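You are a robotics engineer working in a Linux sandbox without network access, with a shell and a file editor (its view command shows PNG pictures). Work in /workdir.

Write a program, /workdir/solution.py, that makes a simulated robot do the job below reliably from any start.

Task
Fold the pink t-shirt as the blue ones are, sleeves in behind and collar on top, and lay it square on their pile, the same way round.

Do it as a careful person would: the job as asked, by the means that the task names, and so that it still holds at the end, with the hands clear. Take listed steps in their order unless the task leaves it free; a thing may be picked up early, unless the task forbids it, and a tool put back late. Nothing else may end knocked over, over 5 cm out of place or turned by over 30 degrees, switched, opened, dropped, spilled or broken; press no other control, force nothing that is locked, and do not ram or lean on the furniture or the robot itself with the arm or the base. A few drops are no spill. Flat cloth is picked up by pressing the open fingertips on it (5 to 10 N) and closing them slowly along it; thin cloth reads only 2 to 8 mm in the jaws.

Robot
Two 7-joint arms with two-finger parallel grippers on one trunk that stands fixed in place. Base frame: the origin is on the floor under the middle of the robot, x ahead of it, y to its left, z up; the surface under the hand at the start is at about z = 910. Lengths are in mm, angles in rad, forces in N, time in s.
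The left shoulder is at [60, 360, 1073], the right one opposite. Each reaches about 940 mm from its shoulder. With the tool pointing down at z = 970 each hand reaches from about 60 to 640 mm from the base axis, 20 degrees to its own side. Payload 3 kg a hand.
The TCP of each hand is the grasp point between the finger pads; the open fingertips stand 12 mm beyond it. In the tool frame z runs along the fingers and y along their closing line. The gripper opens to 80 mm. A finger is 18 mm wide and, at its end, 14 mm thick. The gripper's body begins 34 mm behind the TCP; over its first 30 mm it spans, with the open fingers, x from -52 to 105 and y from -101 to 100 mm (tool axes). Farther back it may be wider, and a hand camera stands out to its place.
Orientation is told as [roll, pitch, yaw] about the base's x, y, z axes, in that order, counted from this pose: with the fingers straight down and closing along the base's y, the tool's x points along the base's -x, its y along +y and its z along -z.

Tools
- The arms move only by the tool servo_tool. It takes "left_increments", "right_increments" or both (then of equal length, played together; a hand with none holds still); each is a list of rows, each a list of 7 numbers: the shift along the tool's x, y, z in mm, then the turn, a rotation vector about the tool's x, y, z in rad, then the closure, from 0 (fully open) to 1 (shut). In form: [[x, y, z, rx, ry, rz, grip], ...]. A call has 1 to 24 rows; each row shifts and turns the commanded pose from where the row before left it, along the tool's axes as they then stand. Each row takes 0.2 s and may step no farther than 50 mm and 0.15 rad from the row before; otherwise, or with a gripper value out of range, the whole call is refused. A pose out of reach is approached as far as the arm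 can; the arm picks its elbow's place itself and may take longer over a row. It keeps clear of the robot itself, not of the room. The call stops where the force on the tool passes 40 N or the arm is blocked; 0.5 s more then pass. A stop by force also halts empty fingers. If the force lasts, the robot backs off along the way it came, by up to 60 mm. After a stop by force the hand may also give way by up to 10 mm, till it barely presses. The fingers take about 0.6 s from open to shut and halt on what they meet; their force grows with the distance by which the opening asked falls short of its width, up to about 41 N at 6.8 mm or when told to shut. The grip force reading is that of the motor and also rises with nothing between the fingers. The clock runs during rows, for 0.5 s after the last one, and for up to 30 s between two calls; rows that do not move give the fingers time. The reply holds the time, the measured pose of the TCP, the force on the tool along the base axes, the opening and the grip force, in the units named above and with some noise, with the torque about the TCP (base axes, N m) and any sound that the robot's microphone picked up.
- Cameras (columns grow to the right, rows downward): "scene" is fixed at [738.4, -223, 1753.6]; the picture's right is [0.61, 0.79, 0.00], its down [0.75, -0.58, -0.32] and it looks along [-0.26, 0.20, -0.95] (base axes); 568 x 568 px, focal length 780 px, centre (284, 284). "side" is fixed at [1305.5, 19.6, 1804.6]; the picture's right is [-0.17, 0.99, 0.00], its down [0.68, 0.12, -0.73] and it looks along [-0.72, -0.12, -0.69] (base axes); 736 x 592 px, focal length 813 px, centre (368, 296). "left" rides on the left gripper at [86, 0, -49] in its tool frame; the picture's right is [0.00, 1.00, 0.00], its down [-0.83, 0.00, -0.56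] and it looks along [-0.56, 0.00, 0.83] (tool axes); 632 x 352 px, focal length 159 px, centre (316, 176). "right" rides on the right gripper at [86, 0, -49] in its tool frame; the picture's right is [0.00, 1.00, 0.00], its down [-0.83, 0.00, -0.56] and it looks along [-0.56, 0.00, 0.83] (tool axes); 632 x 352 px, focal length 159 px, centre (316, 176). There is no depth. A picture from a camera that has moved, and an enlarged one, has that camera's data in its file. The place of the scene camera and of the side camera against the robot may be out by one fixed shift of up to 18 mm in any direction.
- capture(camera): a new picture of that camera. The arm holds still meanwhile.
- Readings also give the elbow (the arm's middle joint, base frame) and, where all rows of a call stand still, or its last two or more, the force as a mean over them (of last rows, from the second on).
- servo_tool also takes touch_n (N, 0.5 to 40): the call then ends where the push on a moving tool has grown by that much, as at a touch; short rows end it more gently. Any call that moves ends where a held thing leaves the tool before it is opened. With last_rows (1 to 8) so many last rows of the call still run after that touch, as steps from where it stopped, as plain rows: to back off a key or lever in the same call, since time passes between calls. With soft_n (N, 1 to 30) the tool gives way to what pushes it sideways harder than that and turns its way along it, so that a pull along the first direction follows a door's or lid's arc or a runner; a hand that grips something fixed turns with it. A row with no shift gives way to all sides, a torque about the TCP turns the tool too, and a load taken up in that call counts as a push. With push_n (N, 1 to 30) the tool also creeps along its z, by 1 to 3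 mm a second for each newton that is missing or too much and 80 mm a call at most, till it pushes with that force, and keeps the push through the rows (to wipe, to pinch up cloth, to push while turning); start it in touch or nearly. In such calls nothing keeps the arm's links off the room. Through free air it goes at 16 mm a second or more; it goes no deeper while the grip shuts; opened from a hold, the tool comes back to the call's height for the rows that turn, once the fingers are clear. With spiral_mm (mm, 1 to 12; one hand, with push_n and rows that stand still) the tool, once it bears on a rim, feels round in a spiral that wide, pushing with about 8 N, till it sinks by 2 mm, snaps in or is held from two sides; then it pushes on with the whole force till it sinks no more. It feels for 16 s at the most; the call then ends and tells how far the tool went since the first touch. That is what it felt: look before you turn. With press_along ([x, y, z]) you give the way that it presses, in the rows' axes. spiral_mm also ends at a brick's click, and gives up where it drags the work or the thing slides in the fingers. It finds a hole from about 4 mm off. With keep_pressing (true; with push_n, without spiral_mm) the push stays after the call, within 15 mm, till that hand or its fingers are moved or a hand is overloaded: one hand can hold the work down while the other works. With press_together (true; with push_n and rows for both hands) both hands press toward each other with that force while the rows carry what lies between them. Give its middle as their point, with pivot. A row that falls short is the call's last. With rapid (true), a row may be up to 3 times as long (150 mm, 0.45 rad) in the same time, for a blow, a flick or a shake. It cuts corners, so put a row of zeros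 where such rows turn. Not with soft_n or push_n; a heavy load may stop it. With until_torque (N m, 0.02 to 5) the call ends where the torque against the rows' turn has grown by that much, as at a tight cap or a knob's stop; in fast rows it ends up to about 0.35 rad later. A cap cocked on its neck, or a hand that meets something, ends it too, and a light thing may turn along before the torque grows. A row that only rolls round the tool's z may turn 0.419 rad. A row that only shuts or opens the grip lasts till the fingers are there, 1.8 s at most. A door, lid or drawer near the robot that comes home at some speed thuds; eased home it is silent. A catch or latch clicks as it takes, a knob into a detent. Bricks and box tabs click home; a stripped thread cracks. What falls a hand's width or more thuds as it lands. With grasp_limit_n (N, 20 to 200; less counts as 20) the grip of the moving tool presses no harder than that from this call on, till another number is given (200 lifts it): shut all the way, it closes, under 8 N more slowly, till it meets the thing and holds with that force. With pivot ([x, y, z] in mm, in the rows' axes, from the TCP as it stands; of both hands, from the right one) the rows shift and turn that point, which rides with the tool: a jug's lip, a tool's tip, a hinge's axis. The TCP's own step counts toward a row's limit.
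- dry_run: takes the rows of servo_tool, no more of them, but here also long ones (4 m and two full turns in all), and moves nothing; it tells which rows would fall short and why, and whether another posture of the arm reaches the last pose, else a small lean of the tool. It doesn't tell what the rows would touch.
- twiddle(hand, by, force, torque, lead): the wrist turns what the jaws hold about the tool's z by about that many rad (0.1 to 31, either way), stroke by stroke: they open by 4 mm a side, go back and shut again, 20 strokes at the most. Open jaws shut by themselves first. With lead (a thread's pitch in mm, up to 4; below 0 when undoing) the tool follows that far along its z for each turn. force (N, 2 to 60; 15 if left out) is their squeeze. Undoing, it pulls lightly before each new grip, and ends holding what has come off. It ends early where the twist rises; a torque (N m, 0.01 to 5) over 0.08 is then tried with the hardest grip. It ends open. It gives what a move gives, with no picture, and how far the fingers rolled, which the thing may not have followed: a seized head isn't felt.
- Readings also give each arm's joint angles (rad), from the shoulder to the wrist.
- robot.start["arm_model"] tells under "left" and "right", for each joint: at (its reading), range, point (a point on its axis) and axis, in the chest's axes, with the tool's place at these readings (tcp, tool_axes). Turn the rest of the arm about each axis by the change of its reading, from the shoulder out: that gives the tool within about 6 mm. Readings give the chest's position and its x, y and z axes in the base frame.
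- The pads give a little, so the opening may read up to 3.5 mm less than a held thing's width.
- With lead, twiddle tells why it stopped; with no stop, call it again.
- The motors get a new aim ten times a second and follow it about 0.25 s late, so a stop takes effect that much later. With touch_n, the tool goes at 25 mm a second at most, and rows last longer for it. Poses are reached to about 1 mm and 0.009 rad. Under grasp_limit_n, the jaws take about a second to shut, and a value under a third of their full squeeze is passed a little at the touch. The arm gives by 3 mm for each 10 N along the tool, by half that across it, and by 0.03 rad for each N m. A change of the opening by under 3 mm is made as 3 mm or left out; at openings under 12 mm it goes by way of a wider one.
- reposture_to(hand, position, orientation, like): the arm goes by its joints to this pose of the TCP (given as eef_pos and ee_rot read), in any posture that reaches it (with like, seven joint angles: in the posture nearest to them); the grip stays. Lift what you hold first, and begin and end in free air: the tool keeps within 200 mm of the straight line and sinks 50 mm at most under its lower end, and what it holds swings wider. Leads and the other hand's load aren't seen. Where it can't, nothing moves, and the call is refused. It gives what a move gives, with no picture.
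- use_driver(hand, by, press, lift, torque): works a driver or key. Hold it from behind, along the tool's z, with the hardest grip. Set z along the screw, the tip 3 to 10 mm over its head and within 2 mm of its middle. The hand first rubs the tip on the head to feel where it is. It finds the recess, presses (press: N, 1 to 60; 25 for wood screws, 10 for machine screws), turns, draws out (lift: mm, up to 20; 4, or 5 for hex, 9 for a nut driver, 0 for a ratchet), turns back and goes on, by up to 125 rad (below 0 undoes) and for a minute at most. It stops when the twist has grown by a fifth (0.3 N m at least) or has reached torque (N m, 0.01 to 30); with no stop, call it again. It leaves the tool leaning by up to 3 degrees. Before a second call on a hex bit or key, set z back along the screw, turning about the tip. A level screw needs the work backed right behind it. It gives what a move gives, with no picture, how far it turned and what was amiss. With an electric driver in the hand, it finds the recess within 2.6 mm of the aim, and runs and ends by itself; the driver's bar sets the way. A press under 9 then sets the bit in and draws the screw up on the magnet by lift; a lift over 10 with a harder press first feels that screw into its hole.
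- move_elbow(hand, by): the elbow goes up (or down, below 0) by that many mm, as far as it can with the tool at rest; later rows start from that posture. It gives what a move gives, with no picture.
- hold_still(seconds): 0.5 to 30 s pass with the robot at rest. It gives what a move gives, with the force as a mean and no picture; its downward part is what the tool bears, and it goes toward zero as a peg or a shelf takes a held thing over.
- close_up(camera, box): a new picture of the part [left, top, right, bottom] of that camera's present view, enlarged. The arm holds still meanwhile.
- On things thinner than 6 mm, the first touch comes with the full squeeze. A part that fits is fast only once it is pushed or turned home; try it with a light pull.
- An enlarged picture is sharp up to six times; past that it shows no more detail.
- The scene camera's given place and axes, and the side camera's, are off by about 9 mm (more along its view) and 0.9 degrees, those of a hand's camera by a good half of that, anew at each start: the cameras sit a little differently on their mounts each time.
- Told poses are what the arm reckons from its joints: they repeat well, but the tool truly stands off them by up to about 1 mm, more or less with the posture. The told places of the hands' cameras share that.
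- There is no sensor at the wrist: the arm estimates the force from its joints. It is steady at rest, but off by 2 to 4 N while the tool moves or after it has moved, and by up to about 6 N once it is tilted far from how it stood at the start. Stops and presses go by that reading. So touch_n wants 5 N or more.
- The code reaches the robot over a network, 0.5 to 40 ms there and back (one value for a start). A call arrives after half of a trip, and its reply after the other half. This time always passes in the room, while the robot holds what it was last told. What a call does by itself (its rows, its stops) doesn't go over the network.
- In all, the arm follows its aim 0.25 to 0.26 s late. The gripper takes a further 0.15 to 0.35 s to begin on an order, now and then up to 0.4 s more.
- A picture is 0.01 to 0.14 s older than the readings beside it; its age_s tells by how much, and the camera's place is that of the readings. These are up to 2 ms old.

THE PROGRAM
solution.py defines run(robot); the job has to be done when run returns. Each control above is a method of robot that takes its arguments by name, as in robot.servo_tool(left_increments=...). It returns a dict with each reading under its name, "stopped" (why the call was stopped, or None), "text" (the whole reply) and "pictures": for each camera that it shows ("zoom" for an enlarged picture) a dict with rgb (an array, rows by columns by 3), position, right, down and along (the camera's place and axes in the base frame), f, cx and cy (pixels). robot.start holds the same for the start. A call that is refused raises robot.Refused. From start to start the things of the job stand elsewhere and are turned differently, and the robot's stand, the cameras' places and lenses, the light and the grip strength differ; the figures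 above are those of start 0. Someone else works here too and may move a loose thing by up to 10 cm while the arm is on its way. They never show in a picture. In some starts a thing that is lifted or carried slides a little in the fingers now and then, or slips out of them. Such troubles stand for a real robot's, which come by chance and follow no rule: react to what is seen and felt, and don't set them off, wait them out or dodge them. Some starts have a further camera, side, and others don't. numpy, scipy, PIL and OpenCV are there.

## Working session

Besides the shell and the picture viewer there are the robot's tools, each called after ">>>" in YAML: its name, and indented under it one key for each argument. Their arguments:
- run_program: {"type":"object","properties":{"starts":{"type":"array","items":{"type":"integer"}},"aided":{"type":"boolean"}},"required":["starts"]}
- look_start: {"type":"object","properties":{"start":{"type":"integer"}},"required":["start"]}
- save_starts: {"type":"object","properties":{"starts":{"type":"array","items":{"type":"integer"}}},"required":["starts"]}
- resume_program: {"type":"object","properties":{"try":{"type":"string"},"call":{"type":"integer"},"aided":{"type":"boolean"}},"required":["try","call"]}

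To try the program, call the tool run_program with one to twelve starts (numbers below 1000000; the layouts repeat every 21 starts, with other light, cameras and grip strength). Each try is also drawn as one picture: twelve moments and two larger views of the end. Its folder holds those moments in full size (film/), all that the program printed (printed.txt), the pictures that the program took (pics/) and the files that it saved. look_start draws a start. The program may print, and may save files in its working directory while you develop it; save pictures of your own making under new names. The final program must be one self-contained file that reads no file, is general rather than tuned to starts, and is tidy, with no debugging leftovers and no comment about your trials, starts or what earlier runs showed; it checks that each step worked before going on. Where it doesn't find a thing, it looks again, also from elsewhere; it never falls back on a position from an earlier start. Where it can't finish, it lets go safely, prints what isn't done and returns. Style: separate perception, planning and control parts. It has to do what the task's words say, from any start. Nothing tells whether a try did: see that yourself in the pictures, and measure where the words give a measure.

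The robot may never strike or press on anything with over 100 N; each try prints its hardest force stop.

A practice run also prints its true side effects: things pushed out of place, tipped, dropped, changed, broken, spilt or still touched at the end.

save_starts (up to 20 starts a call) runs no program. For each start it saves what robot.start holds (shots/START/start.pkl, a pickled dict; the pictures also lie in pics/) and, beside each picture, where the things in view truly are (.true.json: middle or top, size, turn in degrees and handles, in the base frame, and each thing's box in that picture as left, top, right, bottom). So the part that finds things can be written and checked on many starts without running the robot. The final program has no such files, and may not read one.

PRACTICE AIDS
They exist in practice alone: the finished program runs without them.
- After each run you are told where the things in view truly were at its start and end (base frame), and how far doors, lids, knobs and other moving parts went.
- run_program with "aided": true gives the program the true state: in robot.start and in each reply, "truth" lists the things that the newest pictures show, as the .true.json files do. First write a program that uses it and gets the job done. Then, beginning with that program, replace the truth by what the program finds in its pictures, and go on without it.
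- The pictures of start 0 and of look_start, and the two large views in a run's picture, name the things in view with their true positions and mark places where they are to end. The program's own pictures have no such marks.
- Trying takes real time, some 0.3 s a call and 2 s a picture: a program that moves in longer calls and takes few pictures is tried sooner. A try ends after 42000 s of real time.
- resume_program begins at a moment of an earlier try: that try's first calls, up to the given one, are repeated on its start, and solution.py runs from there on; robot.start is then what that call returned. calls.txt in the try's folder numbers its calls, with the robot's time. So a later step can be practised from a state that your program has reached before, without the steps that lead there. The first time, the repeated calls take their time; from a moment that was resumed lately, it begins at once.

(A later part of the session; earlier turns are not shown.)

```bash
cd /workdir && cat src/0_head.py src/4_job.py
```

```text
"""Fold the pink t-shirt as the blue ones are and lay it on their pile.

The heap is opened by a sleeve, laid out from its shoulders and then from its
hem, so that it lies flat on its face. Both sides are folded in, the hem is
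folded up to the shoulders, and the packet is turned over onto the pile.
Every step is checked in a top view from a hand camera.

Lengths are in mm and angles in rad, in the base frame. Places on the shirt
are (along, across): from the back of the neck toward the hem, and to the left.
"""
import itertools
from dataclasses import dataclass

import cv2
import numpy as np
from scipy import ndimage
from scipy.optimize import least_squares
from scipy.spatial.transform import Rotation

HANDS = ("left", "right")
SIDE = {"left": 1, "right": -1}
OTHER = {"left": "right", "right": "left"}
UP = np.array([0.0, 0.0, 1.0])
NOMINAL_TABLE = 910.0

SHIRT_LENGTH = 417.0
NECK_TIP = 16.0
SLEEVE_OUT = 178.0
HALF_SHIRT = np.array([(0, 0), (-4, 25), (-NECK_TIP, 50), (-1, 75), (20, 130), (43, 180), (82, 243), (168, 203),
                       (162, 160), (SHIRT_LENGTH, 158)], float)
SHIRT = np.vstack([HALF_SHIRT, HALF_SHIRT[:0:-1] * [1, -1]])


class Setback(Exception):
    """A step did not work; the shirt has to be looked at afresh."""


class FellShort(Setback):
    """An arm did not get to its goal, though nothing touched it."""


class GiveUp(Exception):
    """The job cannot be finished."""


# ---------------------------------------------------------------- geometry

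def unit(vector):
    return np.asarray(vector, float) / np.linalg.norm(vector)


def direction(angle):
    return np.array([np.cos(angle), np.sin(angle)])


def angle_of(vector):
    return np.arctan2(vector[1], vector[0])


def wrap(angle):
    return (angle + np.pi) % (2 * np.pi) - np.pi


def left_of(vector):
    return np.stack([-vector[..., 1], vector[..., 0]], -1)


def distance(a, b):
    return np.linalg.norm(np.asarray(a) - b, axis=-1)


def at_height(point, z):
    return np.array([point[0], point[1], z], float)


def rotation(vector):
    return cv2.Rodrigues(np.array(vector, float))[0]


def resample(polygon, step):
    """Evenly spaced points round a closed polygon."""
    closed = np.vstack([polygon, polygon[:1]])
    run = np.r_[0, np.cumsum(distance(closed[1:], closed[:-1]))]
    marks = np.arange(0, run[-1], step)
    return np.column_stack([np.interp(marks, run, closed[:, k]) for k in (0, 1)])


@dataclass
class Frame:
    """A place and a heading on the table."""
    origin: np.ndarray
    heading: float

    @property
    def axes(self):
        ahead = direction(self.heading)
        return np.array([ahead, left_of(ahead)])

    def at(self, along, across=0.0):
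        return self.world([along, across])

    def world(self, points):
        return self.origin + np.asarray(points, float) @ self.axes

    def local(self, points):
        return (np.asarray(points, float) - self.origin) @ self.axes.T


def orientation(roll, pitch, yaw):
    return Rotation.from_euler("xyz", [roll, pitch, yaw]).as_matrix() @ np.diag([-1.0, 1.0, -1.0])


def tool(camera_side, tilt=0.0):
    """Fingers down, camera toward the given heading; a tilt swings the tips that way."""
    return orientation(0, tilt, camera_side - np.pi)


def camera_side(axes):
    """Heading of the camera side of a tool that points roughly down."""
    hinge = np.cross(axes[:, 2], -UP)
    size = np.linalg.norm(hinge)
    if size > 1e-9:
        axes = rotation(hinge / size * np.arctan2(size, -axes[2, 2])) @ axes
    return angle_of(axes[:, 0])


def blend(hand, first, last, share):
    """An orientation between two others, turning the way that the wrist allows."""
    middle = -0.9 * SIDE[hand]
    yaws = [middle + wrap(camera_side(axes) - np.pi - middle) for axes in (first, last)]
    leans = [Rotation.from_matrix(axes @ orientation(0, 0, yaw).T).as_rotvec()
             for axes, yaw in zip((first, last), yaws)]
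    lean = leans[0] + (leans[1] - leans[0]) * share
    return rotation(lean) @ orientation(0, 0, yaws[0] + (yaws[1] - yaws[0]) * share)


# --------------------------------------------------------------------- job

ATTEMPTS = 3
SPREADING_STEPS = 24


class Job:
    def __init__(self, robot):
        self.arms = Arms(robot)
        self.table = NOMINAL_TABLE
        self.table_colours = self.pile = self.pile_top = self.room = self.place = None
        self.shirt_at = np.array([600.0, -100.0])
        self.collar_tip = None  # known while the shirt is folded; it is the one place with no other layers under it

    def run(self):
        self.survey_room()
        for attempt in range(1, ATTEMPTS + 1):
            try:
                cloth, frame = self.fold_sides(*self.spread())
                frame = self.fold_in_half(cloth, frame)
                self.put_on_pile(frame)
                return self.check_result()
            except Setback as reason:
                if attempt == ATTEMPTS:
                    raise
                print(f"Starting over: {reason}.")
                self.let_go()

    # Looking

    def survey_room(self):
        """Calibrate the hand cameras on the table's pattern, and find the pile and the free room."""
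        pictures = [Picture(hand, self.arms.robot.start["pictures"][hand], np.zeros(6)) for hand in HANDS]
        for x, y, z, side, tilt in ((520, 275, 1180, np.pi / 2, 0.2), (470, 240, 1150, 0.3, 0.1), (480, 210, 1300, 0, 0.5)):
            self.arms.move({hand: Pose(np.array([x, y * SIDE[hand] - 60.0, z]), tool(side * SIDE[hand], tilt))
                            for hand in HANDS}, step=90)
            pictures += [self.arms.picture(hand) for hand in HANDS]
        self.arms.mounts, self.table = calibrate(pictures)
        self.table_colours = {picture.hand: table_colour(picture) for picture in pictures[-2:]}
        self.pile_top = (pile_height(pictures, self.table) or self.table + 34) + 8
        self.look_at_pile()
        cardboard = np.any([cardboard_pixels(top_view([picture], self.table)) for picture in pictures[:2] + pictures[-2:]], 0)
        self.room = Room(find_table_edge(top_view(pictures[-1:], self.table), self.pile), self.pile, cardboard)
        self.place = self.room.work_place()

    def look(self, point, pixels, z):
        """A sharp top view of the cloth of one colour, taken from above it, or None if none is seen."""
        for _ in range(2):
            hand = "left" if point[1] > 40 else "right"
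            self.arms.move({hand: plan_lookout(hand, point, self.table + 470), OTHER[hand]: parking(OTHER[hand])}, step=90)
            wide = self.arms.picture(hand)
            cloth = find_cloth(top_view([wide], z), pixels)
            if cloth is None:
                return None
            point = cloth.centre
            if distance(plan_lookout(hand, point, self.table + 470).position, self.arms.pose(hand).position) < 70:
                break
        size, tile = np.array(wide.rgb.shape[1::-1]), np.array([158, 88])
        seen = wide.project(cloth.outline, z)
        low, high = np.clip(seen.min(0) - 8, 0, size - tile), np.clip(seen.max(0) + 8 - tile, 0, size - tile)
        counts = np.ceil(np.maximum(high - low, 0) / (tile - 6)).astype(int) + 1
        starts = [np.linspace(low[k], high[k], counts[k]).astype(int) for k in (0, 1)]
        tiles = [self.arms.picture(hand, (*corner, *(corner + tile))) for corner in itertools.product(*starts)]
        return top_view([wide] + tiles, z)

    def look_at_pile(self):
        expected = [self.pile.frame.origin] if self.pile else []
        for point in expected + [(500, 200), (600, 0), (600, 400)]:
            view = self.look(point, blue_pixels, self.pile_top - 13)
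            pile = None if view is None else find_pile(view)
            if pile and 150 < pile.width < 230 and 190 < pile.length < 270:
                return self.note_pile(pile)
        raise GiveUp("the pile of blue t-shirts was not found")

    def note_pile(self, pile):
        self.pile = pile
        if self.room:
            self.room = Room(self.room.edge, pile, self.room.cardboard)
            self.place = self.room.work_place()

    def look_at_shirt(self, thickness=5.0):
        z = thickness + (self.pile_top if self.pile.beyond(self.shirt_at) < 0 else self.table)
        for point in (self.shirt_at, (600, -100), (600, -450), (550, 250)):
            view = self.look(point, pink_pixels, z)
            cloth = None if view is None else find_cloth(view, pink_pixels)
            if cloth:
                self.shirt_at = cloth.centre
                return cloth
        raise GiveUp("the pink t-shirt was not found")

    # Taking and letting go

    def glance(self, hand, z):
        return top_view([self.arms.picture(hand)], z, self.table_colours[hand])

    def take(self, cloth, pinches, opening=48, drift=(0.0, 0.0)):
        self.arms.hover(pinches, opening)
        for hand, pinch in pinches.items():
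            if not cloth.is_still_at(pinch.position[:2], self.glance(hand, pinch.position[2] - FINGERTIP + 5)):
                raise Setback("the pink t-shirt is not where it was seen")
        self.arms.pinch(pinches, drift)

    def let_go(self):
        """Put down whatever is still held, back where it was taken or drawn out over the work place, and open the hands."""
        pinched = self.arms.pinched
        holding = [hand for hand in pinched if self.arms.holds(hand)]
        try:
            if len(holding) == 1 and not is_near(self.arms.pose(holding[0]), pinched[holding[0]]):
                self.draw_out(holding[0])
            elif holding:
                for rise in (70, 8):
                    self.arms.move({hand: Pose(pose.position + rise * UP, pose.axes) for hand, pose in pinched.items()}, step=30)
        except Setback as reason:
            print(f"Letting go where the hands are: {reason}.")
        self.arms.release([hand for hand in HANDS if self.arms.holds(hand) or self.arms.pose(hand).position[2] < self.table + 70])

    # Spreading

    def drag(self, cloth, hand, pinch, goal):
        self.take(cloth, {hand: pinch}, 52)
        start, way = pinch.position[:2], unit((goal.position - pinch.position)[:2])
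        self.arms.carry({hand: [Pose(at_height(start + 20 * way, self.table + 40)),
                                Pose(at_height(goal.position, self.table + 40), goal.axes),
                                Pose(at_height(goal.position, self.table + 20))]})
        self.arms.release([hand])
        self.shirt_at = self.shirt_at + (goal.position - pinch.position)[:2] / 2

    def pull_open(self, cloth, corners):
        for corner in corners:
            pull = plan_pull(cloth, corner, self.room, self.table)
            if pull:
                self.drag(cloth, *pull)
                return "pull"
        return self.hang(cloth, corners)

    def hang(self, cloth, corners, inset=16.0):
        """Hang the shirt by the first of these corners that can be pinched, so that folds fall open, and lay it out."""
        for corner in [*corners, *range(0, len(cloth.outline), 40)]:
            outward = cloth.outward(corner, 20)
            spot = cloth.point(corner) - inset * outward
            on_pile = self.pile.beyond(spot) < 12
            if not (on_pile or self.room.is_free(spot)):
                continue
            for hand, camera in itertools.product(("right", "left"), (self.place.heading + np.pi, None)):
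                pinch = plan_pinch(hand, spot, angle_of(outward), self.pile_top if on_pile else self.table, camera)
                if pinch:
                    self.take(cloth, {hand: Pose(pinch.position, scooping(outward, 0.12) @ pinch.axes)}, 48, -21 * outward)
                    self.draw_out(hand)
                    self.arms.release([hand])
                    return "hang"
        raise GiveUp("the pink t-shirt is out of reach")

    def draw_out(self, hand):
        now, route = self.arms.pose(hand), plan_draw(hand, self.place, self.table)
        self.arms.move({hand: reaching_out(hand, now.position + 30 * UP, now.axes), OTHER[hand]: parking(OTHER[hand])})
        self.shirt_at, self.collar_tip = self.place.at(170), None
        self.arms.carry({hand: [reaching_out(hand, at_height(now.position, route[0].position[2]), route[0].axes), *route]})

    def take_edge(self, cloth, holds, closings, insets, drift=(0.0, 0.0)):
        """Pinch the outline at two indices, one with each hand. If one cannot be had, move the shirt and return None."""
        order = dict(zip(HANDS, sorted((0, 1), key=lambda k: -cloth.point(holds[k])[1])))
        spots = {hand: cloth.point(holds[k]) + insets[k] for hand, k in order.items()}
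        crowded, pinches = crowded_hand(spots), {}
        for hand, k in order.items():
            outside = angle_of(spots[hand] - spots[OTHER[hand]])
            pinches[hand] = plan_pinch(hand, spots[hand], closings[k], self.table, camera=outside, lean=-0.08)
            if hand == crowded or pinches[hand] is None or not self.room.is_free(spots[hand]):
                fetch = plan_fetch(cloth, holds[k], hand, 130 if hand == crowded else 60, self.room, self.table)
                if fetch is None:
                    raise Setback("an edge of the shirt is out of reach")
                self.drag(cloth, *fetch)
                return None
        self.take(cloth, pinches, 48, drift)
        return pinches

    def lift(self, carry, toward, along):
        first = {hand: Pose(self.arms.pose(hand).position + at_height(30 * toward, 80)) for hand in HANDS}
        self.shirt_at = carry.frame.at(190)
        self.arms.carry({hand: [first[hand], *route] for hand, route in carry.through((along, self.table + 490)).items()})

    def lay_to_near_end(self, carry, inward):
        """Fling the shirt away from the robot and draw the held edge back to the near end of the work place."""
        z = self.table
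        self.lift(carry, inward, 110)
        self.arms.carry(carry.through((370, z + 490), (372, z + 450), (340, z + 340), (270, z + 220), (190, z + 120)), step=140)
        self.arms.carry(carry.through((75, z + 50), (15, z + 22)))
        self.arms.release(HANDS)

    def lay_to_far_end(self, carry, stretched, inward, fling):
        """Hang the shirt over the near end of the work place and draw the held edge, gently or with a fling, to the far end."""
        z = self.table
        self.lift(stretched, inward, 270)
        if fling:
            self.arms.carry(stretched.through((20, z + 490), (40, z + 360), (110, z + 240), (190, z + 140)), step=140)
        else:
            self.arms.carry(stretched.through((-80, z + 480)))
            self.arms.carry(stretched.through((-40, z + 430), (80, z + 300), (200, z + 180)), step=75)
        self.arms.carry(carry.through((330, z + 60), (388, z + 22)))
        self.arms.release(HANDS)

    def lay_from_shoulders(self, cloth, holds):
        frame = find_collar(cloth)[0]
        pinches = self.take_edge(cloth, holds, [frame.heading] * 2, [12 * frame.axes[0]] * 2)
        if pinches is None:
            return "fetch"
        self.lay_to_near_end(Carry(pinches, self.place), frame.axes[0])
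        return "shoulders"

    def lay_crosswise(self, cloth, holds):
        across = unit(cloth.point(holds[1]) - cloth.point(holds[0]))
        inward = left_of(across)
        pinches = self.take_edge(cloth, holds, [angle_of(inward)] * 2, [14 * inward + 25 * across, 14 * inward], 21 * inward)
        if pinches is None:
            return "fetch"
        self.lay_to_near_end(Carry(pinches, Frame(self.place.at(30), self.place.heading)), inward)
        return "crosswise"

    def lay_from_corners(self, cloth, holds, step, fling):
        across = unit(cloth.point(holds[1]) - cloth.point(holds[0]))
        inward = left_of(across)
        insets = [14 * inward + 14 * across, 14 * inward - 14 * across]
        pinches = self.take_edge(cloth, holds, [angle_of(inset) for inset in insets], insets)
        if pinches is None:
            return "fetch"
        width = distance(*(pinch.position for pinch in pinches.values()))
        frame = Frame(self.place.at(0, -max(0.0, width / 2 - 160)), self.place.heading)
        self.lay_to_far_end(Carry(pinches, frame, width), Carry(pinches, frame, width + 10), inward, fling)
        return step

    def spread(self):
        """Work on the shirt until it lies flat on its face. Gives it and its frame."""
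        done, tried = [], []
        for _ in range(SPREADING_STEPS):
            cloth = self.look_at_shirt()
            fit = ShirtFit(cloth)
            if fit.is_flat and cloth.flower() is None and self.room.suits(fit.frame):
                return cloth, fit.frame
            step, holds = plan_spreading(cloth, done, tried, self.room, self.place)
            if self.collar_tip is not None and cloth.area < OPEN_AREA and len(tried) < 3:
                step, holds = "hang", [cloth.nearest(self.collar_tip)]
            tried.append(step)
            try:
                if step == "pull":
                    done.append(self.pull_open(cloth, holds))
                elif step == "hang":
                    done.append(self.hang(cloth, holds, 16 if tried.count(step) % 2 else 26))
                elif step == "shoulders":
                    done.append(self.lay_from_shoulders(cloth, holds))
                elif step == "crosswise":
                    done.append(self.lay_crosswise(cloth, holds))
                else:
                    done.append(self.lay_from_corners(cloth, holds, step, step == "side" or done[-1:] == [step]))
                if done[-1] != "fetch":
                    tried, self.collar_tip = [], None
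            except Setback as reason:
                print(f"Looking again: {reason}.")
                self.let_go()
        raise GiveUp("the pink t-shirt could not be spread out")

    # Folding

    def flip_edge(self, cloth, frame, side, edge, fold, pull):
        """Pinch a side at a point of its outline and turn it over the fold line, pulling it toward the collar."""
        outward, bite, opening = SIDE[side] * frame.axes[1], 36, 44
        spot, anchor = edge - (bite - opening / 2) * outward, edge - bite * outward
        flap = max(SIDE[side] * frame.local(anchor)[1] - fold - 4, 10)
        goal = anchor - (2 * flap - 4) * outward - pull * frame.axes[0]
        choice = plan_side_pinch(side, spot, angle_of(outward), self.table, goal - 30 * outward)
        if choice is None:
            raise Setback("a side of the shirt is out of reach")
        hand, pinch = choice
        self.take(cloth, {hand: pinch}, opening, -(opening / 2 - 2) * outward)
        arc = plan_arc(self.arms.pose(hand).position, at_height(goal, self.table + 30), max(0.5 * flap, 22))
        self.arms.carry({hand: [Pose(point) for point in arc]}, step=30)
        self.arms.release([hand], -40 * outward)

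    def brush_in(self, frame, side, edge):
        """Roll a bulge in with the open fingertips, held just above the table."""
        along, across = frame.local(edge)
        start, end = frame.at(along, across + 22 * SIDE[side]), frame.at(along, 55 * SIDE[side])
        choice = plan_side_pinch(side, start, frame.heading, self.table, end)
        if choice:
            hand, pose = choice
            self.arms.hover({hand: pose}, 50)
            z = pose.position[2] + BRUSH_HEIGHT
            self.arms.move({hand: [Pose(at_height(point, z + rise)) for point, rise in ((start, 0), (end, 4), (end, 70))]}, step=15)

    def fold_sides(self, cloth, frame):
        """Fold each side in at the hem, then its sleeve, and brush in what still bulges."""
        brushed = []
        for _ in range(7):
            self.collar_tip = frame.at(-NECK_TIP, -50)
            steps = [(side, *step) for side in HANDS for step in [plan_side_fold(cloth, frame, side)] if step]
            folds = [step for step in steps if step[1] != "bulge"]
            steps = folds or [step for step in steps if brushed.count(step[0]) < 2]
            if not steps:
                break
            try:
                for side, part, edge in steps:
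                    if part == "bulge":
                        brushed.append(side)
                        self.brush_in(frame, side, edge)
                    else:
                        self.flip_edge(cloth, frame, side, edge, *((HEM_FOLD, 0) if part == "hem" else (SLEEVE_FOLD, SLEEVE_PULL)))
            except Setback as reason:
                print(f"Looking again: {reason}.")
                self.let_go()
            cloth = self.look_at_shirt()
            frame = follow_collar(cloth, frame)
            if frame is None:
                raise Setback("the shirt was dragged out of shape")
        if not is_strip(cloth, frame):
            raise Setback("the sides do not lie straight")
        return cloth, frame

    def pinch_far_end(self, cloth, frame, roll=0.0, levelling=0.0):
        """Pinch the end away from the collar with both hands, near its corners. One bite may deepen to level the hands."""
        outward, bite, opening = frame.axes[0], 40, 50
        end = end_offsets(cloth, frame, [0.0])[1][0]
        edges = edge_offsets(cloth, frame, [end - 40, end - 25])
        left, right = edges["left"].mean(), edges["right"].mean()
        half_gap = np.clip((left + right) / 2 - 16, 69, 77)
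        across = np.clip((left - right) / 2, -10, 10) + half_gap * np.array([1, -1])
        rims = end_offsets(cloth, frame, across * 0.85)[1]
        rims = np.maximum(rims.min(), rims - levelling)
        spots = {hand: frame.at(rim - bite + opening / 2, place) for hand, rim, place in zip(HANDS, rims, across)}
        pinches = plan_close_pinches(spots, frame.heading, self.table, roll) if np.isfinite(rims).all() else None
        if pinches is None:
            raise Setback("the end of the shirt cannot be pinched")
        self.take(cloth, pinches, opening, -(opening / 2 - 3) * outward)
        if not all(self.arms.holds(hand, 2.4) for hand in HANDS):
            raise Setback("the fingers hold only the top layer")
        return pinches

    def fold_in_half(self, cloth, frame):
        """Bring the hem up to the shoulders. Gives the frame along the middle of the packet."""
        for _ in range(3):
            try:
                pinches = self.pinch_far_end(cloth, frame, roll=0.1)
                frame = align_to_sides(cloth, frame, 60, 380)
                collar = frame.local(cloth.outline)[:, 0].min()
                goals = Carry(pinches, frame).through((collar + HEM_LANDING, self.table + 40))
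                self.arms.carry({hand: plan_swing(hand, self.arms.pose(hand), goals[hand][0], 115) for hand in HANDS}, step=30)
                self.arms.release(HANDS, -35 * frame.axes[0])
                self.shirt_at = frame.at(110)
                return frame
            except Setback as reason:
                print(f"Looking again: {reason}.")
                self.let_go()
            cloth = self.look_at_shirt()
            frame = follow_collar(cloth, frame)
            if frame is None:
                break
            cloth, frame = self.fold_sides(cloth, frame)
        raise Setback("the shirt could not be folded in half")

    def take_packet(self, frame):
        """Check the half-folded shirt and pinch its fold. Gives the pinches, its frame and the length it will have."""
        for attempt in range(3):
            cloth = self.look_at_shirt(12)
            packet = measure_packet(cloth, frame.heading)
            if not is_foldable(cloth, packet):
                raise Setback("the hem does not lie square on the shoulders")
            turn = wrap(packet.frame.heading - frame.heading)
            middle = Frame(packet.frame.origin, frame.heading + (turn if abs(turn) > 0.1 else turn / 2))
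            try:
                pinches = self.pinch_far_end(cloth, middle, levelling=8.0)
                self.arms.carry(Carry(pinches, middle).through((packet.length / 2 - 60, self.table + 90)), step=25)
                return pinches, middle, packet.length + FOLD_CREEP
            except Setback as reason:
                print(f"Looking again: {reason}.")
                self.let_go()
        raise Setback("the folded shirt could not be picked up")

    def put_on_pile(self, frame):
        """Hang the packet from its fold and lay it collar first, which turns its front to the top."""
        self.look_at_pile()
        pinches, frame, length = self.take_packet(frame)
        hanging = self.pile_top + length - 22
        self.arms.carry(Carry(pinches, frame).through((-40, self.table + length - 25), (-60, hanging + 25)), step=25)
        for _ in range(3):
            carry = Carry(pinches, plan_landing(self.pile, LANDING_TURN), tilts=PILE_TILTS)
            self.arms.carry(carry.through((length / 2 + 15, hanging + 20)), step=30)
            moved = moved_pile(self.glance("right", self.pile_top - 8), self.pile)
            if moved is None:
                break
            self.note_pile(moved)
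        offset = hanging_offset({hand: self.glance(hand, self.pile_top + 70) for hand in HANDS}, carry.frame)
        carry = Carry(pinches, plan_landing(self.pile, LANDING_TURN - LANDING_GAIN * offset / length), tilts=PILE_TILTS)
        self.shirt_at, self.collar_tip = self.pile.frame.origin, self.pile.frame.at(length / 2 + 25, -50)
        self.arms.carry(carry.through((length / 2 + 15, hanging + 20), (length / 2 + 3, hanging),
                                      (FOLD_FLOP - length / 2, self.pile_top + 32)), step=20)
        self.arms.release(HANDS, -30 * self.pile.frame.axes[0])

    def check_result(self):
        faults = packet_faults(self.look_at_shirt(14), self.pile)
        if faults:
            raise Setback("the shirt lies on the pile, but " + " and ".join(faults))

    def stand_clear(self):
        self.let_go()
        self.arms.move({hand: parking(hand) for hand in HANDS})


def run(robot):
    job = Job(robot)
    try:
        job.run()
        print("The pink t-shirt is folded and lies on the pile.")
    except (GiveUp, Setback) as reason:
        print(f"Not done: {reason}.")
    try:
        job.stand_clear()
    except Setback as reason:
        print(f"The hands could not be moved clear: {reason}.")
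```

```bash
cd /workdir && cat src/1_perception.py
```

```text
# -------------------------------------------------------------- perception

MAP_CORNER = np.array([1150.0, 600.0])
MAP_SHAPE = (980, 1450)
TABLE_GREY = 80.0


def to_pixels(points, step=1):
    """Column and row of table points in a top view."""
    return ((MAP_CORNER - np.asarray(points, float)) / step)[..., ::-1]


def to_table(pixels, step=1):
    return MAP_CORNER - np.asarray(pixels, float)[..., ::-1] * step


def sample(image, points):
    """Values of a top view at table points."""
    pixels = np.moveaxis(to_pixels(points)[..., ::-1], -1, 0)
    return ndimage.map_coordinates(image, pixels, output=float, order=1)


class Picture:
    """A hand camera's picture; mount is that camera's shift and turn on its hand."""

    def __init__(self, hand, data, mount):
        self.hand, self.rgb, self.mount = hand, data["rgb"], mount
        self.told_origin = np.array(data["position"], float)
        self.told_axes = np.array([data["right"], data["down"], data["along"]], float).T
        self.lens = np.array([[data["f"], 0, data["cx"] - 0.5], [0, data["f"], data["cy"] - 0.5], [0, 0, 1]])

    @property
    def origin(self):
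        return self.told_origin + self.told_axes @ self.mount[:3]

    def homography(self, z):
        """From points of the level plane at height z to pixels."""
        axes = self.told_axes @ rotation(self.mount[3:])
        return self.lens @ axes.T @ np.column_stack([[1, 0, 0], [0, 1, 0], UP * z - self.origin])

    def project(self, points, z):
        return cv2.perspectiveTransform(np.array([points], float), self.homography(z))[0]

    def cast(self, pixels, z):
        return cv2.perspectiveTransform(np.array([pixels], float), np.linalg.inv(self.homography(z)))[0]

    def from_above(self, z, step=1, rows=1.0):
        """The top view of the plane at height z, and where this picture covers it."""
        warp = self.homography(z) @ np.array([[0, -step, MAP_CORNER[0]], [-step, 0, MAP_CORNER[1]], [0, 0, 1]])
        size = (MAP_SHAPE[1] // step, MAP_SHAPE[0] // step)
        usable = np.zeros(self.rgb.shape[:2], np.uint8)
        usable[2:int(len(usable) * rows) - 2, 2:-2] = 1
        image = cv2.warpPerspective(self.rgb, warp, size, flags=cv2.WARP_INVERSE_MAP | cv2.INTER_LINEAR)
        seen = cv2.warpPerspective(usable, warp, size, flags=cv2.WARP_INVERSE_MAP | cv2.INTER_NEAREST)
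        depth = warp[2, 0] * np.arange(size[0]) + warp[2, 1] * np.arange(size[1])[:, None] + warp[2, 2]
        return image, (seen > 0) & (depth > 20)


def table_colour(picture):
    """The colour that the bare table has in a wide picture."""
    image, seen = picture.from_above(NOMINAL_TABLE, step=10)
    colours = image[seen] + 3.0
    places = to_table(np.argwhere(seen)[:, ::-1], 10)
    bare = (colours.max(1) < np.minimum(1.6 * colours.min(1), 200)) & (places[:, 0] > 400) & (places[:, 1] < 200)
    logs = np.log(colours[bare] if bare.sum() > 50 else picture.rgb.reshape(-1, 3) + 3.0)
    level = logs.mean(1, keepdims=True)
    return np.exp(np.median(logs - level, 0) + np.median(level))


def top_view(pictures, z, colour=None):
    """One top view from a wide picture and enlarged parts of it, with the table's colour made a neutral grey."""
    wide, seen = pictures[0].from_above(z)
    view = (wide * seen[..., None]).astype(np.float32)
    for picture in pictures[1:]:
        part, seen = picture.from_above(z)
        ours, theirs = part[seen].astype(float), wide[seen].astype(float)
        fair = (np.maximum(ours, theirs).max(1) < 245) & (theirs.min(1) > 10)
        if fair.any():
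            view[seen] = ours * theirs[fair].sum(0) / ours[fair].sum(0)
    colour = table_colour(pictures[0]) if colour is None else colour
    return view * (TABLE_GREY / colour).astype(np.float32)


def table_texture(picture, z):
    """The fine pattern of the bare table in a coarse top view, and where it is trustworthy."""
    image, seen = picture.from_above(z, step=2, rows=0.72)
    image = image.astype(np.float32) + 4
    smooth = cv2.GaussianBlur(image, (0, 0), 2)
    places = to_table(np.dstack(np.meshgrid(np.arange(seen.shape[1]), np.arange(seen.shape[0]))), 2)
    seen &= distance(places, picture.origin[:2]) < 1.3 * (picture.origin[2] - z)
    seen &= (smooth.max(2) < 1.5 * smooth.min(2)) & (smooth.max(2) < 240) & (places[..., 0] > 330)
    grey = np.log(image.mean(2))
    pattern = cv2.GaussianBlur(grey, (0, 0), 1) - cv2.GaussianBlur(grey, (0, 0), 5)
    return pattern, ndimage.minimum_filter(seen, 25)


def match_texture(first, second, search, radius=12):
    """Pairs of table points at which two top views show the same pattern."""
    span = radius + search
    both = np.pad((first[1] & second[1])[span:-span, span:-span], span).astype(np.uint8)
    spots = cv2.goodFeaturesToTrack(first[0], 40, 0.01, 14, mask=both, blockSize=15)
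    pairs = []
    for column, row in [] if spots is None else spots[:, 0].astype(int):
        patch = first[0][row - radius:row + radius + 1, column - radius:column + radius + 1]
        area = second[0][row - span:row + span + 1, column - span:column + span + 1]
        score = cv2.matchTemplate(area, patch, cv2.TM_CCOEFF_NORMED).astype(float)
        peak = np.array(np.unravel_index(score.argmax(), score.shape))
        if score.max() < 0.7 or peak.min() == 0 or peak.max() == 2 * search:
            continue
        near = score[peak[0] - 1:peak[0] + 2, peak[1] - 1:peak[1] + 2]
        slope = np.array([near[2, 1] - near[0, 1], near[1, 2] - near[1, 0]]) / 2
        mixed = (near[2, 2] + near[0, 0] - near[0, 2] - near[2, 0]) / 4
        bend = np.array([[np.diff(near[:, 1], 2)[0], mixed], [mixed, np.diff(near[1], 2)[0]]])
        if np.linalg.eigvalsh(bend)[1] < -0.02:
            shift = peak - search - np.linalg.solve(bend, slope)
            pairs.append(to_table([(column, row), (column + shift[1], row + shift[0])], 2))
    return np.array(pairs)


def calibrate(pictures):
    """Both cameras' mounts and the table's height, such that all pictures agree on the table."""
    spread = np.array([5, 5, 5, 0.008, 0.008, 0.008])

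    def apply(guess):
        mounts = {"left": guess[:6] * spread, "right": guess[6:12] * spread}
        for picture in pictures:
            picture.mount = mounts[picture.hand]
        return mounts, NOMINAL_TABLE + 5 * guess[12]

    def misfit(guess, links):
        z = apply(guess)[1]
        return np.concatenate([(a.cast(in_a, z) - b.cast(in_b, z)).ravel() for a, in_a, b, in_b in links] + [guess])

    best = np.zeros(13)
    for search, tolerance in ((12, 3.0), (4, 1.0), (4, 1.0)):
        table = apply(best)[1]
        textures = [(picture, table_texture(picture, table)) for picture in pictures]
        links = []
        for (a, first), (b, second) in itertools.combinations(textures, 2):
            pairs = match_texture(first, second, search)
            if len(pairs):
                links.append((a, a.project(pairs[:, 0], table), b, b.project(pairs[:, 1], table)))
        best = least_squares(misfit, best, loss="cauchy", f_scale=tolerance, args=(links,)).x
    return apply(best)


def hues(view):
    """Logarithms of red and of blue against green."""
    red, green, blue = np.moveaxis(np.log(cv2.GaussianBlur(view, (0, 0), 1) + 4), -1, 0)
    return red - green, blue - green


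def largest_patch(mask, least_area):
    """The largest connected part of a mask with its holes filled, or None."""
    mask = cv2.morphologyEx(mask.astype(np.uint8), cv2.MORPH_OPEN, np.ones((3, 3)))
    contours = cv2.findContours(mask, cv2.RETR_EXTERNAL, cv2.CHAIN_APPROX_NONE)[0]
    contour = max(contours, key=cv2.contourArea, default=None)
    if contour is None or cv2.contourArea(contour) < least_area:
        return None
    return cv2.drawContours(np.zeros_like(mask), [contour], 0, 1, cv2.FILLED)


def pink_pixels(view):
    red, blue = hues(view)
    return (0.4 * red + blue > 0.24) & (red > 0.06) & (blue > 0.08)


def blue_pixels(view):
    red, blue = hues(view)
    return (blue - red > 0.42) & (red < -0.15)


def yellow_pixels(view):
    red, blue = hues(view)
    return (blue < -0.5) & (red < 0.35) & (red > -0.05)


def cardboard_pixels(view):
    red, blue = hues(view)
    tan = ndimage.uniform_filter((red - blue > 0.2) & (blue < -0.1) & (blue > -0.4), 9, output=float) > 0.6
    return ndimage.maximum_filter(ndimage.minimum_filter(tan, 41), 41)


class Cloth:
    """A garment in a top view: its outline, anticlockwise in steps of 1 mm, and what lies along it."""

    def __init__(self, view, mask):
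        self.view, self.mask = view, mask
        self.area = float(mask.sum())
        self.depth = cv2.distanceTransform(mask, cv2.DIST_L2, 5) - cv2.distanceTransform(1 - mask, cv2.DIST_L2, 5)
        self.centre = to_table(np.argwhere(mask).mean(0)[::-1])
        contour = cv2.findContours(mask, cv2.RETR_EXTERNAL, cv2.CHAIN_APPROX_NONE)[0][0][:, 0]
        outline = resample(ndimage.gaussian_filter1d(to_table(contour), 1.5, axis=0, mode="wrap"), 1.0)
        if (left_of(outline) * np.roll(outline, -1, 0)).sum() < 0:
            outline = outline[::-1]
        self.outline = outline
        smooth = ndimage.gaussian_filter1d(outline, 4, axis=0, mode="wrap")
        tangent = np.roll(smooth, -3, 0) - np.roll(smooth, 3, 0)
        self.inward = left_of(tangent) / np.linalg.norm(tangent, axis=1, keepdims=True)
        before, after = outline - np.roll(outline, 12, 0), np.roll(outline, -12, 0) - outline
        self.turn = np.arctan2((left_of(before) * after).sum(1), (before * after).sum(1))
        peaks = self.turn == ndimage.maximum_filter1d(self.turn, 25, mode="wrap")
        self.corners = np.flatnonzero(peaks & (self.turn > 0.55))
        grey = np.log(view.sum(2) + 10)
        band = sample(grey, smooth[:, None] + self.inward[:, None] * np.arange(26)[:, None])
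        band = ndimage.gaussian_filter(band, (4, 0.8), mode=("wrap", "nearest"))
        self.stitch = (np.minimum(band[:, 3:17], band[:, 11:25]) - band[:, 7:21]).max(1)

    def point(self, index):
        return self.outline[index % len(self.outline)]

    def nearest(self, point):
        return int(distance(self.outline, point).argmin())

    def outward(self, index, span=12):
        return -left_of(unit(self.point(index + span) - self.point(index - span)))

    def flower(self):
        """Where the yellow heart of the print shows, or None."""
        heart = np.argwhere(yellow_pixels(self.view) & (self.depth > -30))
        return to_table(heart.mean(0)[::-1]) if len(heart) > 150 else None

    def is_still_at(self, point, view):
        """Whether a new view shows the cloth round a point as this one does."""
        near = point + np.array(list(itertools.product(range(-48, 49, 4), repeat=2)))
        depth = sample(self.depth, near)
        pink = sample(pink_pixels(view).astype(np.uint8), near) > 0.5
        inside, outside = pink[depth > 8], pink[depth < -20]
        return inside.sum() >= 0.5 * len(inside) and outside.sum() <= 0.5 * len(outside)

    def stitched_runs(self, gap):
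        """Stretches of the outline with a seam just inside, as arrays of indices."""
        marked = self.stitch > 0.03
        marked = ndimage.minimum_filter1d(ndimage.maximum_filter1d(marked, gap, mode="wrap"), gap, mode="wrap")
        start = int(marked.argmin())
        labels, count = ndimage.label(np.roll(marked, -start))
        return [(np.flatnonzero(labels == k) + start) % len(marked) for k in range(1, count + 1)]


def find_cloth(view, pixels):
    mask = largest_patch(pixels(view), 6000)
    return None if mask is None else Cloth(view, mask)


def find_collar(cloth):
    """The shirt's frame and the outline index at the back of the neck, or None."""
    count, found = len(cloth.outline), []
    for first, last in itertools.permutations(cloth.corners, 2):
        length = (last - first) % count
        a, b = cloth.point(first), cloth.point(last)
        if not (85 < length < 135 and 80 < distance(a, b) < 120):
            continue
        frame = Frame((a + b) / 2, angle_of(left_of(b - a)))
        arc = frame.local(cloth.point(np.arange(first, first + length)))
        depth = arc[:, 0].max()
        hollow = np.abs(arc[:, 0] - depth * (1 - (2 * arc[:, 1] / distance(a, b)) ** 2)).mean()
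        shoulders = frame.local(cloth.point(np.array([first - 45, last + 45])))
        seam = cloth.stitch[np.arange(first + 15, first + length - 15) % count]
        if (4 < depth < 32 and hollow < 3.5 and np.median(seam) > 0.02 and shoulders[:, 0].min() > 5
                and np.abs(shoulders[:, 1]).min() > 58):
            middle = (first + length // 2) % count
            found.append((hollow, Frame(frame.at(NECK_TIP), frame.heading), middle))
    return min(found, key=lambda item: item[0])[1:] if found else None


def find_hem(cloth):
    """Outline indices of the hem's right and left corner, seen from the collar, or None."""
    count = len(cloth.outline)
    for run in sorted(cloth.stitched_runs(25), key=len, reverse=True):
        for trim in range(0, len(run) - 200, 10):
            for part in (run[trim:], run[:len(run) - trim], run[trim // 2:len(run) - trim // 2]):
                a, b = cloth.outline[part[[15, -15]]]
                frame = Frame((a + b) / 2, angle_of(-left_of(b - a)))
                if np.ptp(frame.local(cloth.outline[part[15:-15]])[:, 0]) > 28:
                    continue
                around = np.arange(part[0] - 70, part[0] + len(part) + 70) % count
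                local = frame.local(cloth.outline[around])
                right, left = (local @ [1, -1]).argmax(), (local @ [1, 1]).argmax()
                width = local[left, 1] - local[right, 1]
                if 265 < width < 345 and (cloth.stitch[around[right:left]] > 0.03).mean() > 0.75:
                    return around[right], around[left]
    return None


def has_open_shoulders(cloth, collar):
    frame, neck = collar
    return np.abs(frame.local(cloth.point(np.array([neck - 160, neck + 160])))[:, 1]).min() > 120


def find_cuffs(cloth):
    """The nearer corner of each short stitched edge, with how much that edge looks like a sleeve's end (0 to 1)."""
    count, cuffs = len(cloth.outline), {}
    for first, last in itertools.permutations(cloth.corners, 2):
        if not 50 < (last - first) % count < 115:
            continue
        edge = np.arange(first + 8, first + (last - first) % count - 8) % count
        points = cloth.outline[edge]
        bow = np.abs((points - points[0]) @ left_of(unit(points[-1] - points[0]))).max()
        quality = (cloth.stitch[edge] > 0.04).mean() * np.exp(-bow / 12) * min(cloth.turn[[first, last]].min(), 1.0)
        nearer = min((first, last), key=lambda corner: cloth.point(corner)[0])
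        cuffs[nearer] = max(cuffs.get(nearer, 0.0), quality)
    return cuffs


def rank_corners(cloth):
    """Corners to open the shirt by: those of sleeves first, then those that stick out."""
    cuffs = find_cuffs(cloth)
    return sorted(cloth.corners, reverse=True, key=lambda corner: (
        4 * cuffs.get(corner, 0.0) + cloth.turn[corner] / 2 + distance(cloth.point(corner), cloth.centre) / 200))


def edge_offsets(cloth, frame, stations):
    """How far the cloth reaches to the left and to the right of a frame's axis at each station."""
    across = np.arange(-330, 331.0)
    grid = np.dstack(np.meshgrid(stations, across, indexing="ij"))
    covered = sample(cloth.mask, frame.world(grid)) > 0.5
    return {hand: np.where(covered, side * across, -np.inf).max(1) for hand, side in SIDE.items()}


def end_offsets(cloth, frame, stations):
    """Where the cloth begins and ends along a frame's axis at each station across it."""
    along = np.arange(-200, 560.0)
    grid = np.dstack(np.meshgrid(along, stations))
    covered = sample(cloth.mask, frame.world(grid)) > 0.5
    return np.where(covered, along, np.inf).min(1), np.where(covered, along, -np.inf).max(1)


def align_to_sides(cloth, frame, first, last):
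    """The frame moved onto the line midway between the cloth's sides."""
    stations = np.linspace(first, last, 20)
    for _ in range(2):
        edges = edge_offsets(cloth, frame, stations)
        if not np.isfinite(edges["left"]).all():
            break
        slope, offset = np.polyfit(stations, (edges["left"] - edges["right"]) / 2, 1)
        frame = Frame(frame.at(0, offset), frame.heading + np.arctan(slope))
    return frame


class ShirtFit:
    """The outline of a flat shirt fitted to the cloth, and by how much each part of the cloth misses it."""

    PARTS = {"collar": [(0, 0), (-4, 25), (-11, 48), (-1, 75), (9, 100), (20, 130)],
             "side": [(along, 159) for along in range(200, 361, 32)],
             "corner": [(392, 157), (410, 149), (414, 130)],
             "hem": [(SHIRT_LENGTH, across) for across in (20, 60, 100)]}

    def __init__(self, cloth):
        marks = {name: np.vstack([points, np.array(points) * [1, -1]]) for name, points in self.PARTS.items()}
        inner = np.array([point for point in itertools.product(range(0, 420, 20), range(-240, 241, 20))
                          if cv2.pointPolygonTest(SHIRT.astype(np.float32), point, False) > 0])
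        rough = max((Frame(cloth.centre - inner[:, 0].mean() * direction(heading), heading)
                     for heading in np.arange(-np.pi, np.pi, 0.1)),
                    key=lambda frame: sample(cloth.mask, frame.world(inner)).sum())
        every = np.vstack(list(marks.values()))
        best = least_squares(lambda guess: sample(cloth.depth, Frame(guess[:2], guess[2] / 200).world(every)),
                             [*rough.origin, 200 * rough.heading], loss="cauchy", f_scale=6).x
        self.frame = Frame(best[:2], best[2] / 200)
        self.misses = {name: np.abs(sample(cloth.depth, self.frame.world(points))).max() for name, points in marks.items()}
        self.sleeve_reach = min(reach.max() for reach in edge_offsets(cloth, self.frame, np.arange(70, 150, 10)).values())

    @property
    def body_is_flat(self):
        return self.misses["side"] < 14 and self.misses["corner"] < 23 and self.misses["hem"] < 14

    @property
    def is_flat(self):
        return self.body_is_flat and self.misses["collar"] < 14 and self.sleeve_reach > SLEEVE_OUT


def follow_collar(cloth, frame):
    """The shirt's frame, brought to where its collar now is, or None if the shirt is out of shape."""
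    collar = find_collar(cloth)
    if collar is None:
        return frame if abs(frame.local(cloth.outline)[:, 0].min() + NECK_TIP) < 15 else None
    neck = collar[0]
    if abs(wrap(neck.heading - frame.heading)) > 0.25:
        return None
    if distance(neck.origin, frame.origin) > 25:
        return Frame(neck.origin, frame.heading)
    return Frame(neck.origin, angle_of(frame.at(SHIRT_LENGTH) - neck.origin))


def far_corners(cloth, frame):
    """Outline indices of the cloth's right and left corner at the far end of a frame."""
    local = frame.local(cloth.outline)
    return int((local @ [1, -0.8]).argmax()), int((local @ [1, 0.8]).argmax())


def near_corners(cloth, frame):
    """The same at the near end, left corner first."""
    return far_corners(cloth, Frame(frame.origin, frame.heading + np.pi))


def left_side(cloth, frame):
    """Outline indices of a spread shirt's left hem corner and of a place on that side just short of the sleeve."""
    corner = far_corners(cloth, frame)[1]
    return corner + 5, corner + 235


def is_strip(cloth, frame):
    """Whether the shirt lies at its full length with both sides folded in."""
    reach = np.array(list(edge_offsets(cloth, frame, np.arange(50, 391, 10)).values()))
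    hem = end_offsets(cloth, frame, [-50, 0, 50])[1]
    return reach.min() > 55 and reach.max() < 114 and np.abs(hem - SHIRT_LENGTH).max() < 28


@dataclass
class Packet:
    """A folded shirt; its frame is at its middle, and its print is given in that frame."""
    frame: Frame
    length: float
    width: float
    flower: np.ndarray = None

    def corners(self):
        return self.frame.world(np.array([(1, 1), (-1, 1), (-1, -1), (1, -1)]) * [self.length, self.width] / 2)

    def beyond(self, points):
        """How far points lie outside the packet's rectangle."""
        return (np.abs(self.frame.local(points)) - [self.length / 2, self.width / 2]).max(-1)

    def is_under(self, cloth):
        return min(self.beyond(cloth.centre), self.beyond(cloth.outline).min()) < -15


def measure_packet(cloth, heading):
    frame = align_to_sides(cloth, Frame(cloth.centre, heading), -75, 60)
    edges = edge_offsets(cloth, frame, np.linspace(-75, 60, 12))
    along = frame.local(cloth.outline)[:, 0]
    middle = Frame(frame.at((along.max() + along.min()) / 2), frame.heading)
    flower = cloth.flower()
    return Packet(middle, np.ptp(along), float(np.median(edges["left"] + edges["right"])),
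                  None if flower is None else middle.local(flower))


def find_pile(view):
    """The top shirt of the pile, heading for its collar. Its print lies toward the fold."""
    cloth = find_cloth(view, blue_pixels)
    flower = None if cloth is None else cloth.flower()
    if flower is None:
        return None
    box = cv2.boxPoints(cv2.minAreaRect(cloth.outline.astype(np.float32)))
    axis = max(np.roll(box, 1, 0) - box, key=lambda side: unit(side) @ (cloth.centre - flower))
    return measure_packet(cloth, angle_of(axis))


def moved_pile(view, pile):
    """The pile at its new place, if a view in which its print shows says that it was moved; else None."""
    cloth = find_cloth(view, blue_pixels)
    flower = None if cloth is None else cloth.flower()
    shift = np.zeros(2) if flower is None else flower - pile.frame.world(pile.flower)
    if np.linalg.norm(shift) < 15:
        return None
    return Packet(Frame(pile.frame.origin + shift, pile.frame.heading), pile.length, pile.width, pile.flower)


def hanging_offset(views, frame):
    """How far the lower end of the hanging packet is to the left of a frame. Each hand's view shows the edge on its side."""
    reach = {}
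    for hand, view in views.items():
        cloth = find_cloth(view, pink_pixels)
        reach[hand] = 0.0 if cloth is None else (SIDE[hand] * frame.local(cloth.outline)[:, 1]).max()
    return (reach["left"] - reach["right"]) / 2 if 140 < sum(reach.values()) < 240 else 0.0


def is_foldable(cloth, packet):
    """Whether the half-folded shirt is square enough to go on the pile."""
    return (185 < packet.length < 236 and 155 < packet.width < 218 and packet.beyond(cloth.outline).max() < 24
            and cloth.area > 0.82 * packet.length * packet.width)


def creased_share(cloth, packet):
    """The part of a packet's plain top, below the collar, that lies in narrow dark valleys."""
    plain = ndimage.minimum_filter(pink_pixels(cloth.view) & (cloth.depth > 8), 13)
    shade = cv2.GaussianBlur(np.log(cloth.view[..., 0] + 10), (0, 0), 1.5)
    spots = to_table(np.argwhere(plain)[:, ::-1])
    spots = spots[packet.frame.local(spots)[:, 0] < packet.length / 2 - 80]
    banks = [np.minimum(sample(shade, spots + 6 * direction(angle)), sample(shade, spots - 6 * direction(angle)))
             for angle in np.arange(4) * np.pi / 4]
    return np.mean(np.max(banks, 0) - sample(shade, spots) > 0.08)


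def packet_faults(cloth, pile):
    """What is wrong with the shirt as it lies on the pile."""
    packet = measure_packet(cloth, pile.frame.heading)
    outline = pile.frame.local(cloth.outline)
    overhang = np.array([outline.max(0), -outline.min(0)]) - [pile.length / 2, pile.width / 2]
    wanted_flower = [pile.flower[0] + (packet.length - pile.length) / 2, pile.flower[1]]
    checks = {"its size is not that of the others": max(abs(packet.length - pile.length - 4), abs(packet.width - pile.width - 5)) > 24,
              "it is not square on the pile": np.abs(overhang).max() > 26 or abs(packet.frame.heading - pile.frame.heading) > 0.14,
              "a part sticks out": packet.beyond(cloth.outline).max() > 15,
              "it is not folded square": cloth.area < 0.85 * packet.length * packet.width,
              "its collar is not on top in the middle": packet.flower is None or distance(packet.flower, wanted_flower) > 28,
              "it is creased": creased_share(cloth, packet) > 0.025}
    return [fault for fault, found in checks.items() if found]


def pile_height(pictures, table):
    """Height of the print on the pile, from where several pictures see its yellow heart."""
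    rays = []
    for picture in pictures:
        view = top_view([picture], table + 40)
        pile = largest_patch(blue_pixels(view), 20000)
        heart = None if pile is None else largest_patch(yellow_pixels(view) & (pile > 0), 250)
        if heart is not None:
            spot = at_height(to_table(np.argwhere(heart).mean(0)[::-1]), table + 40)
            rays.append((spot, (spot - picture.origin) / (spot[2] - picture.origin[2])))
    if len(rays) < 2:
        return None
    spots, slopes = np.array(rays).transpose(1, 0, 2)
    rises = np.arange(-30.0, 70.0)
    points = spots[:, :2] + rises[:, None, None] * slopes[:, :2]
    scatter = distance(points, np.median(points, axis=1, keepdims=True)).sum(1)
    return table + 40 + rises[scatter.argmin()]


def find_table_edge(view, pile):
    """The table's near edge, as a frame that heads onto the table. It has a bright trim."""
    grey = np.log(view.min(2) + 10)
    nearest = min(pile.corners(), key=lambda corner: corner[0])
    along = np.arange(-140.0, 40.0)
    grid = np.dstack(np.meshgrid(along, np.arange(-600.0, -60.0, 10), indexing="ij"))
    best = (0.35, Frame(nearest, 0.0))
    for heading in np.arange(-0.12, 0.121, 0.01):
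        frame = Frame(nearest, heading)
        strip = sample(grey, frame.world(grid))
        contrast = np.percentile(strip[:-12] - strip[12:], 40, axis=1)
        if contrast.max() > best[0]:
            best = (contrast.max(), Frame(frame.at(along[contrast.argmax()] + 5), heading))
    return best[1]
```

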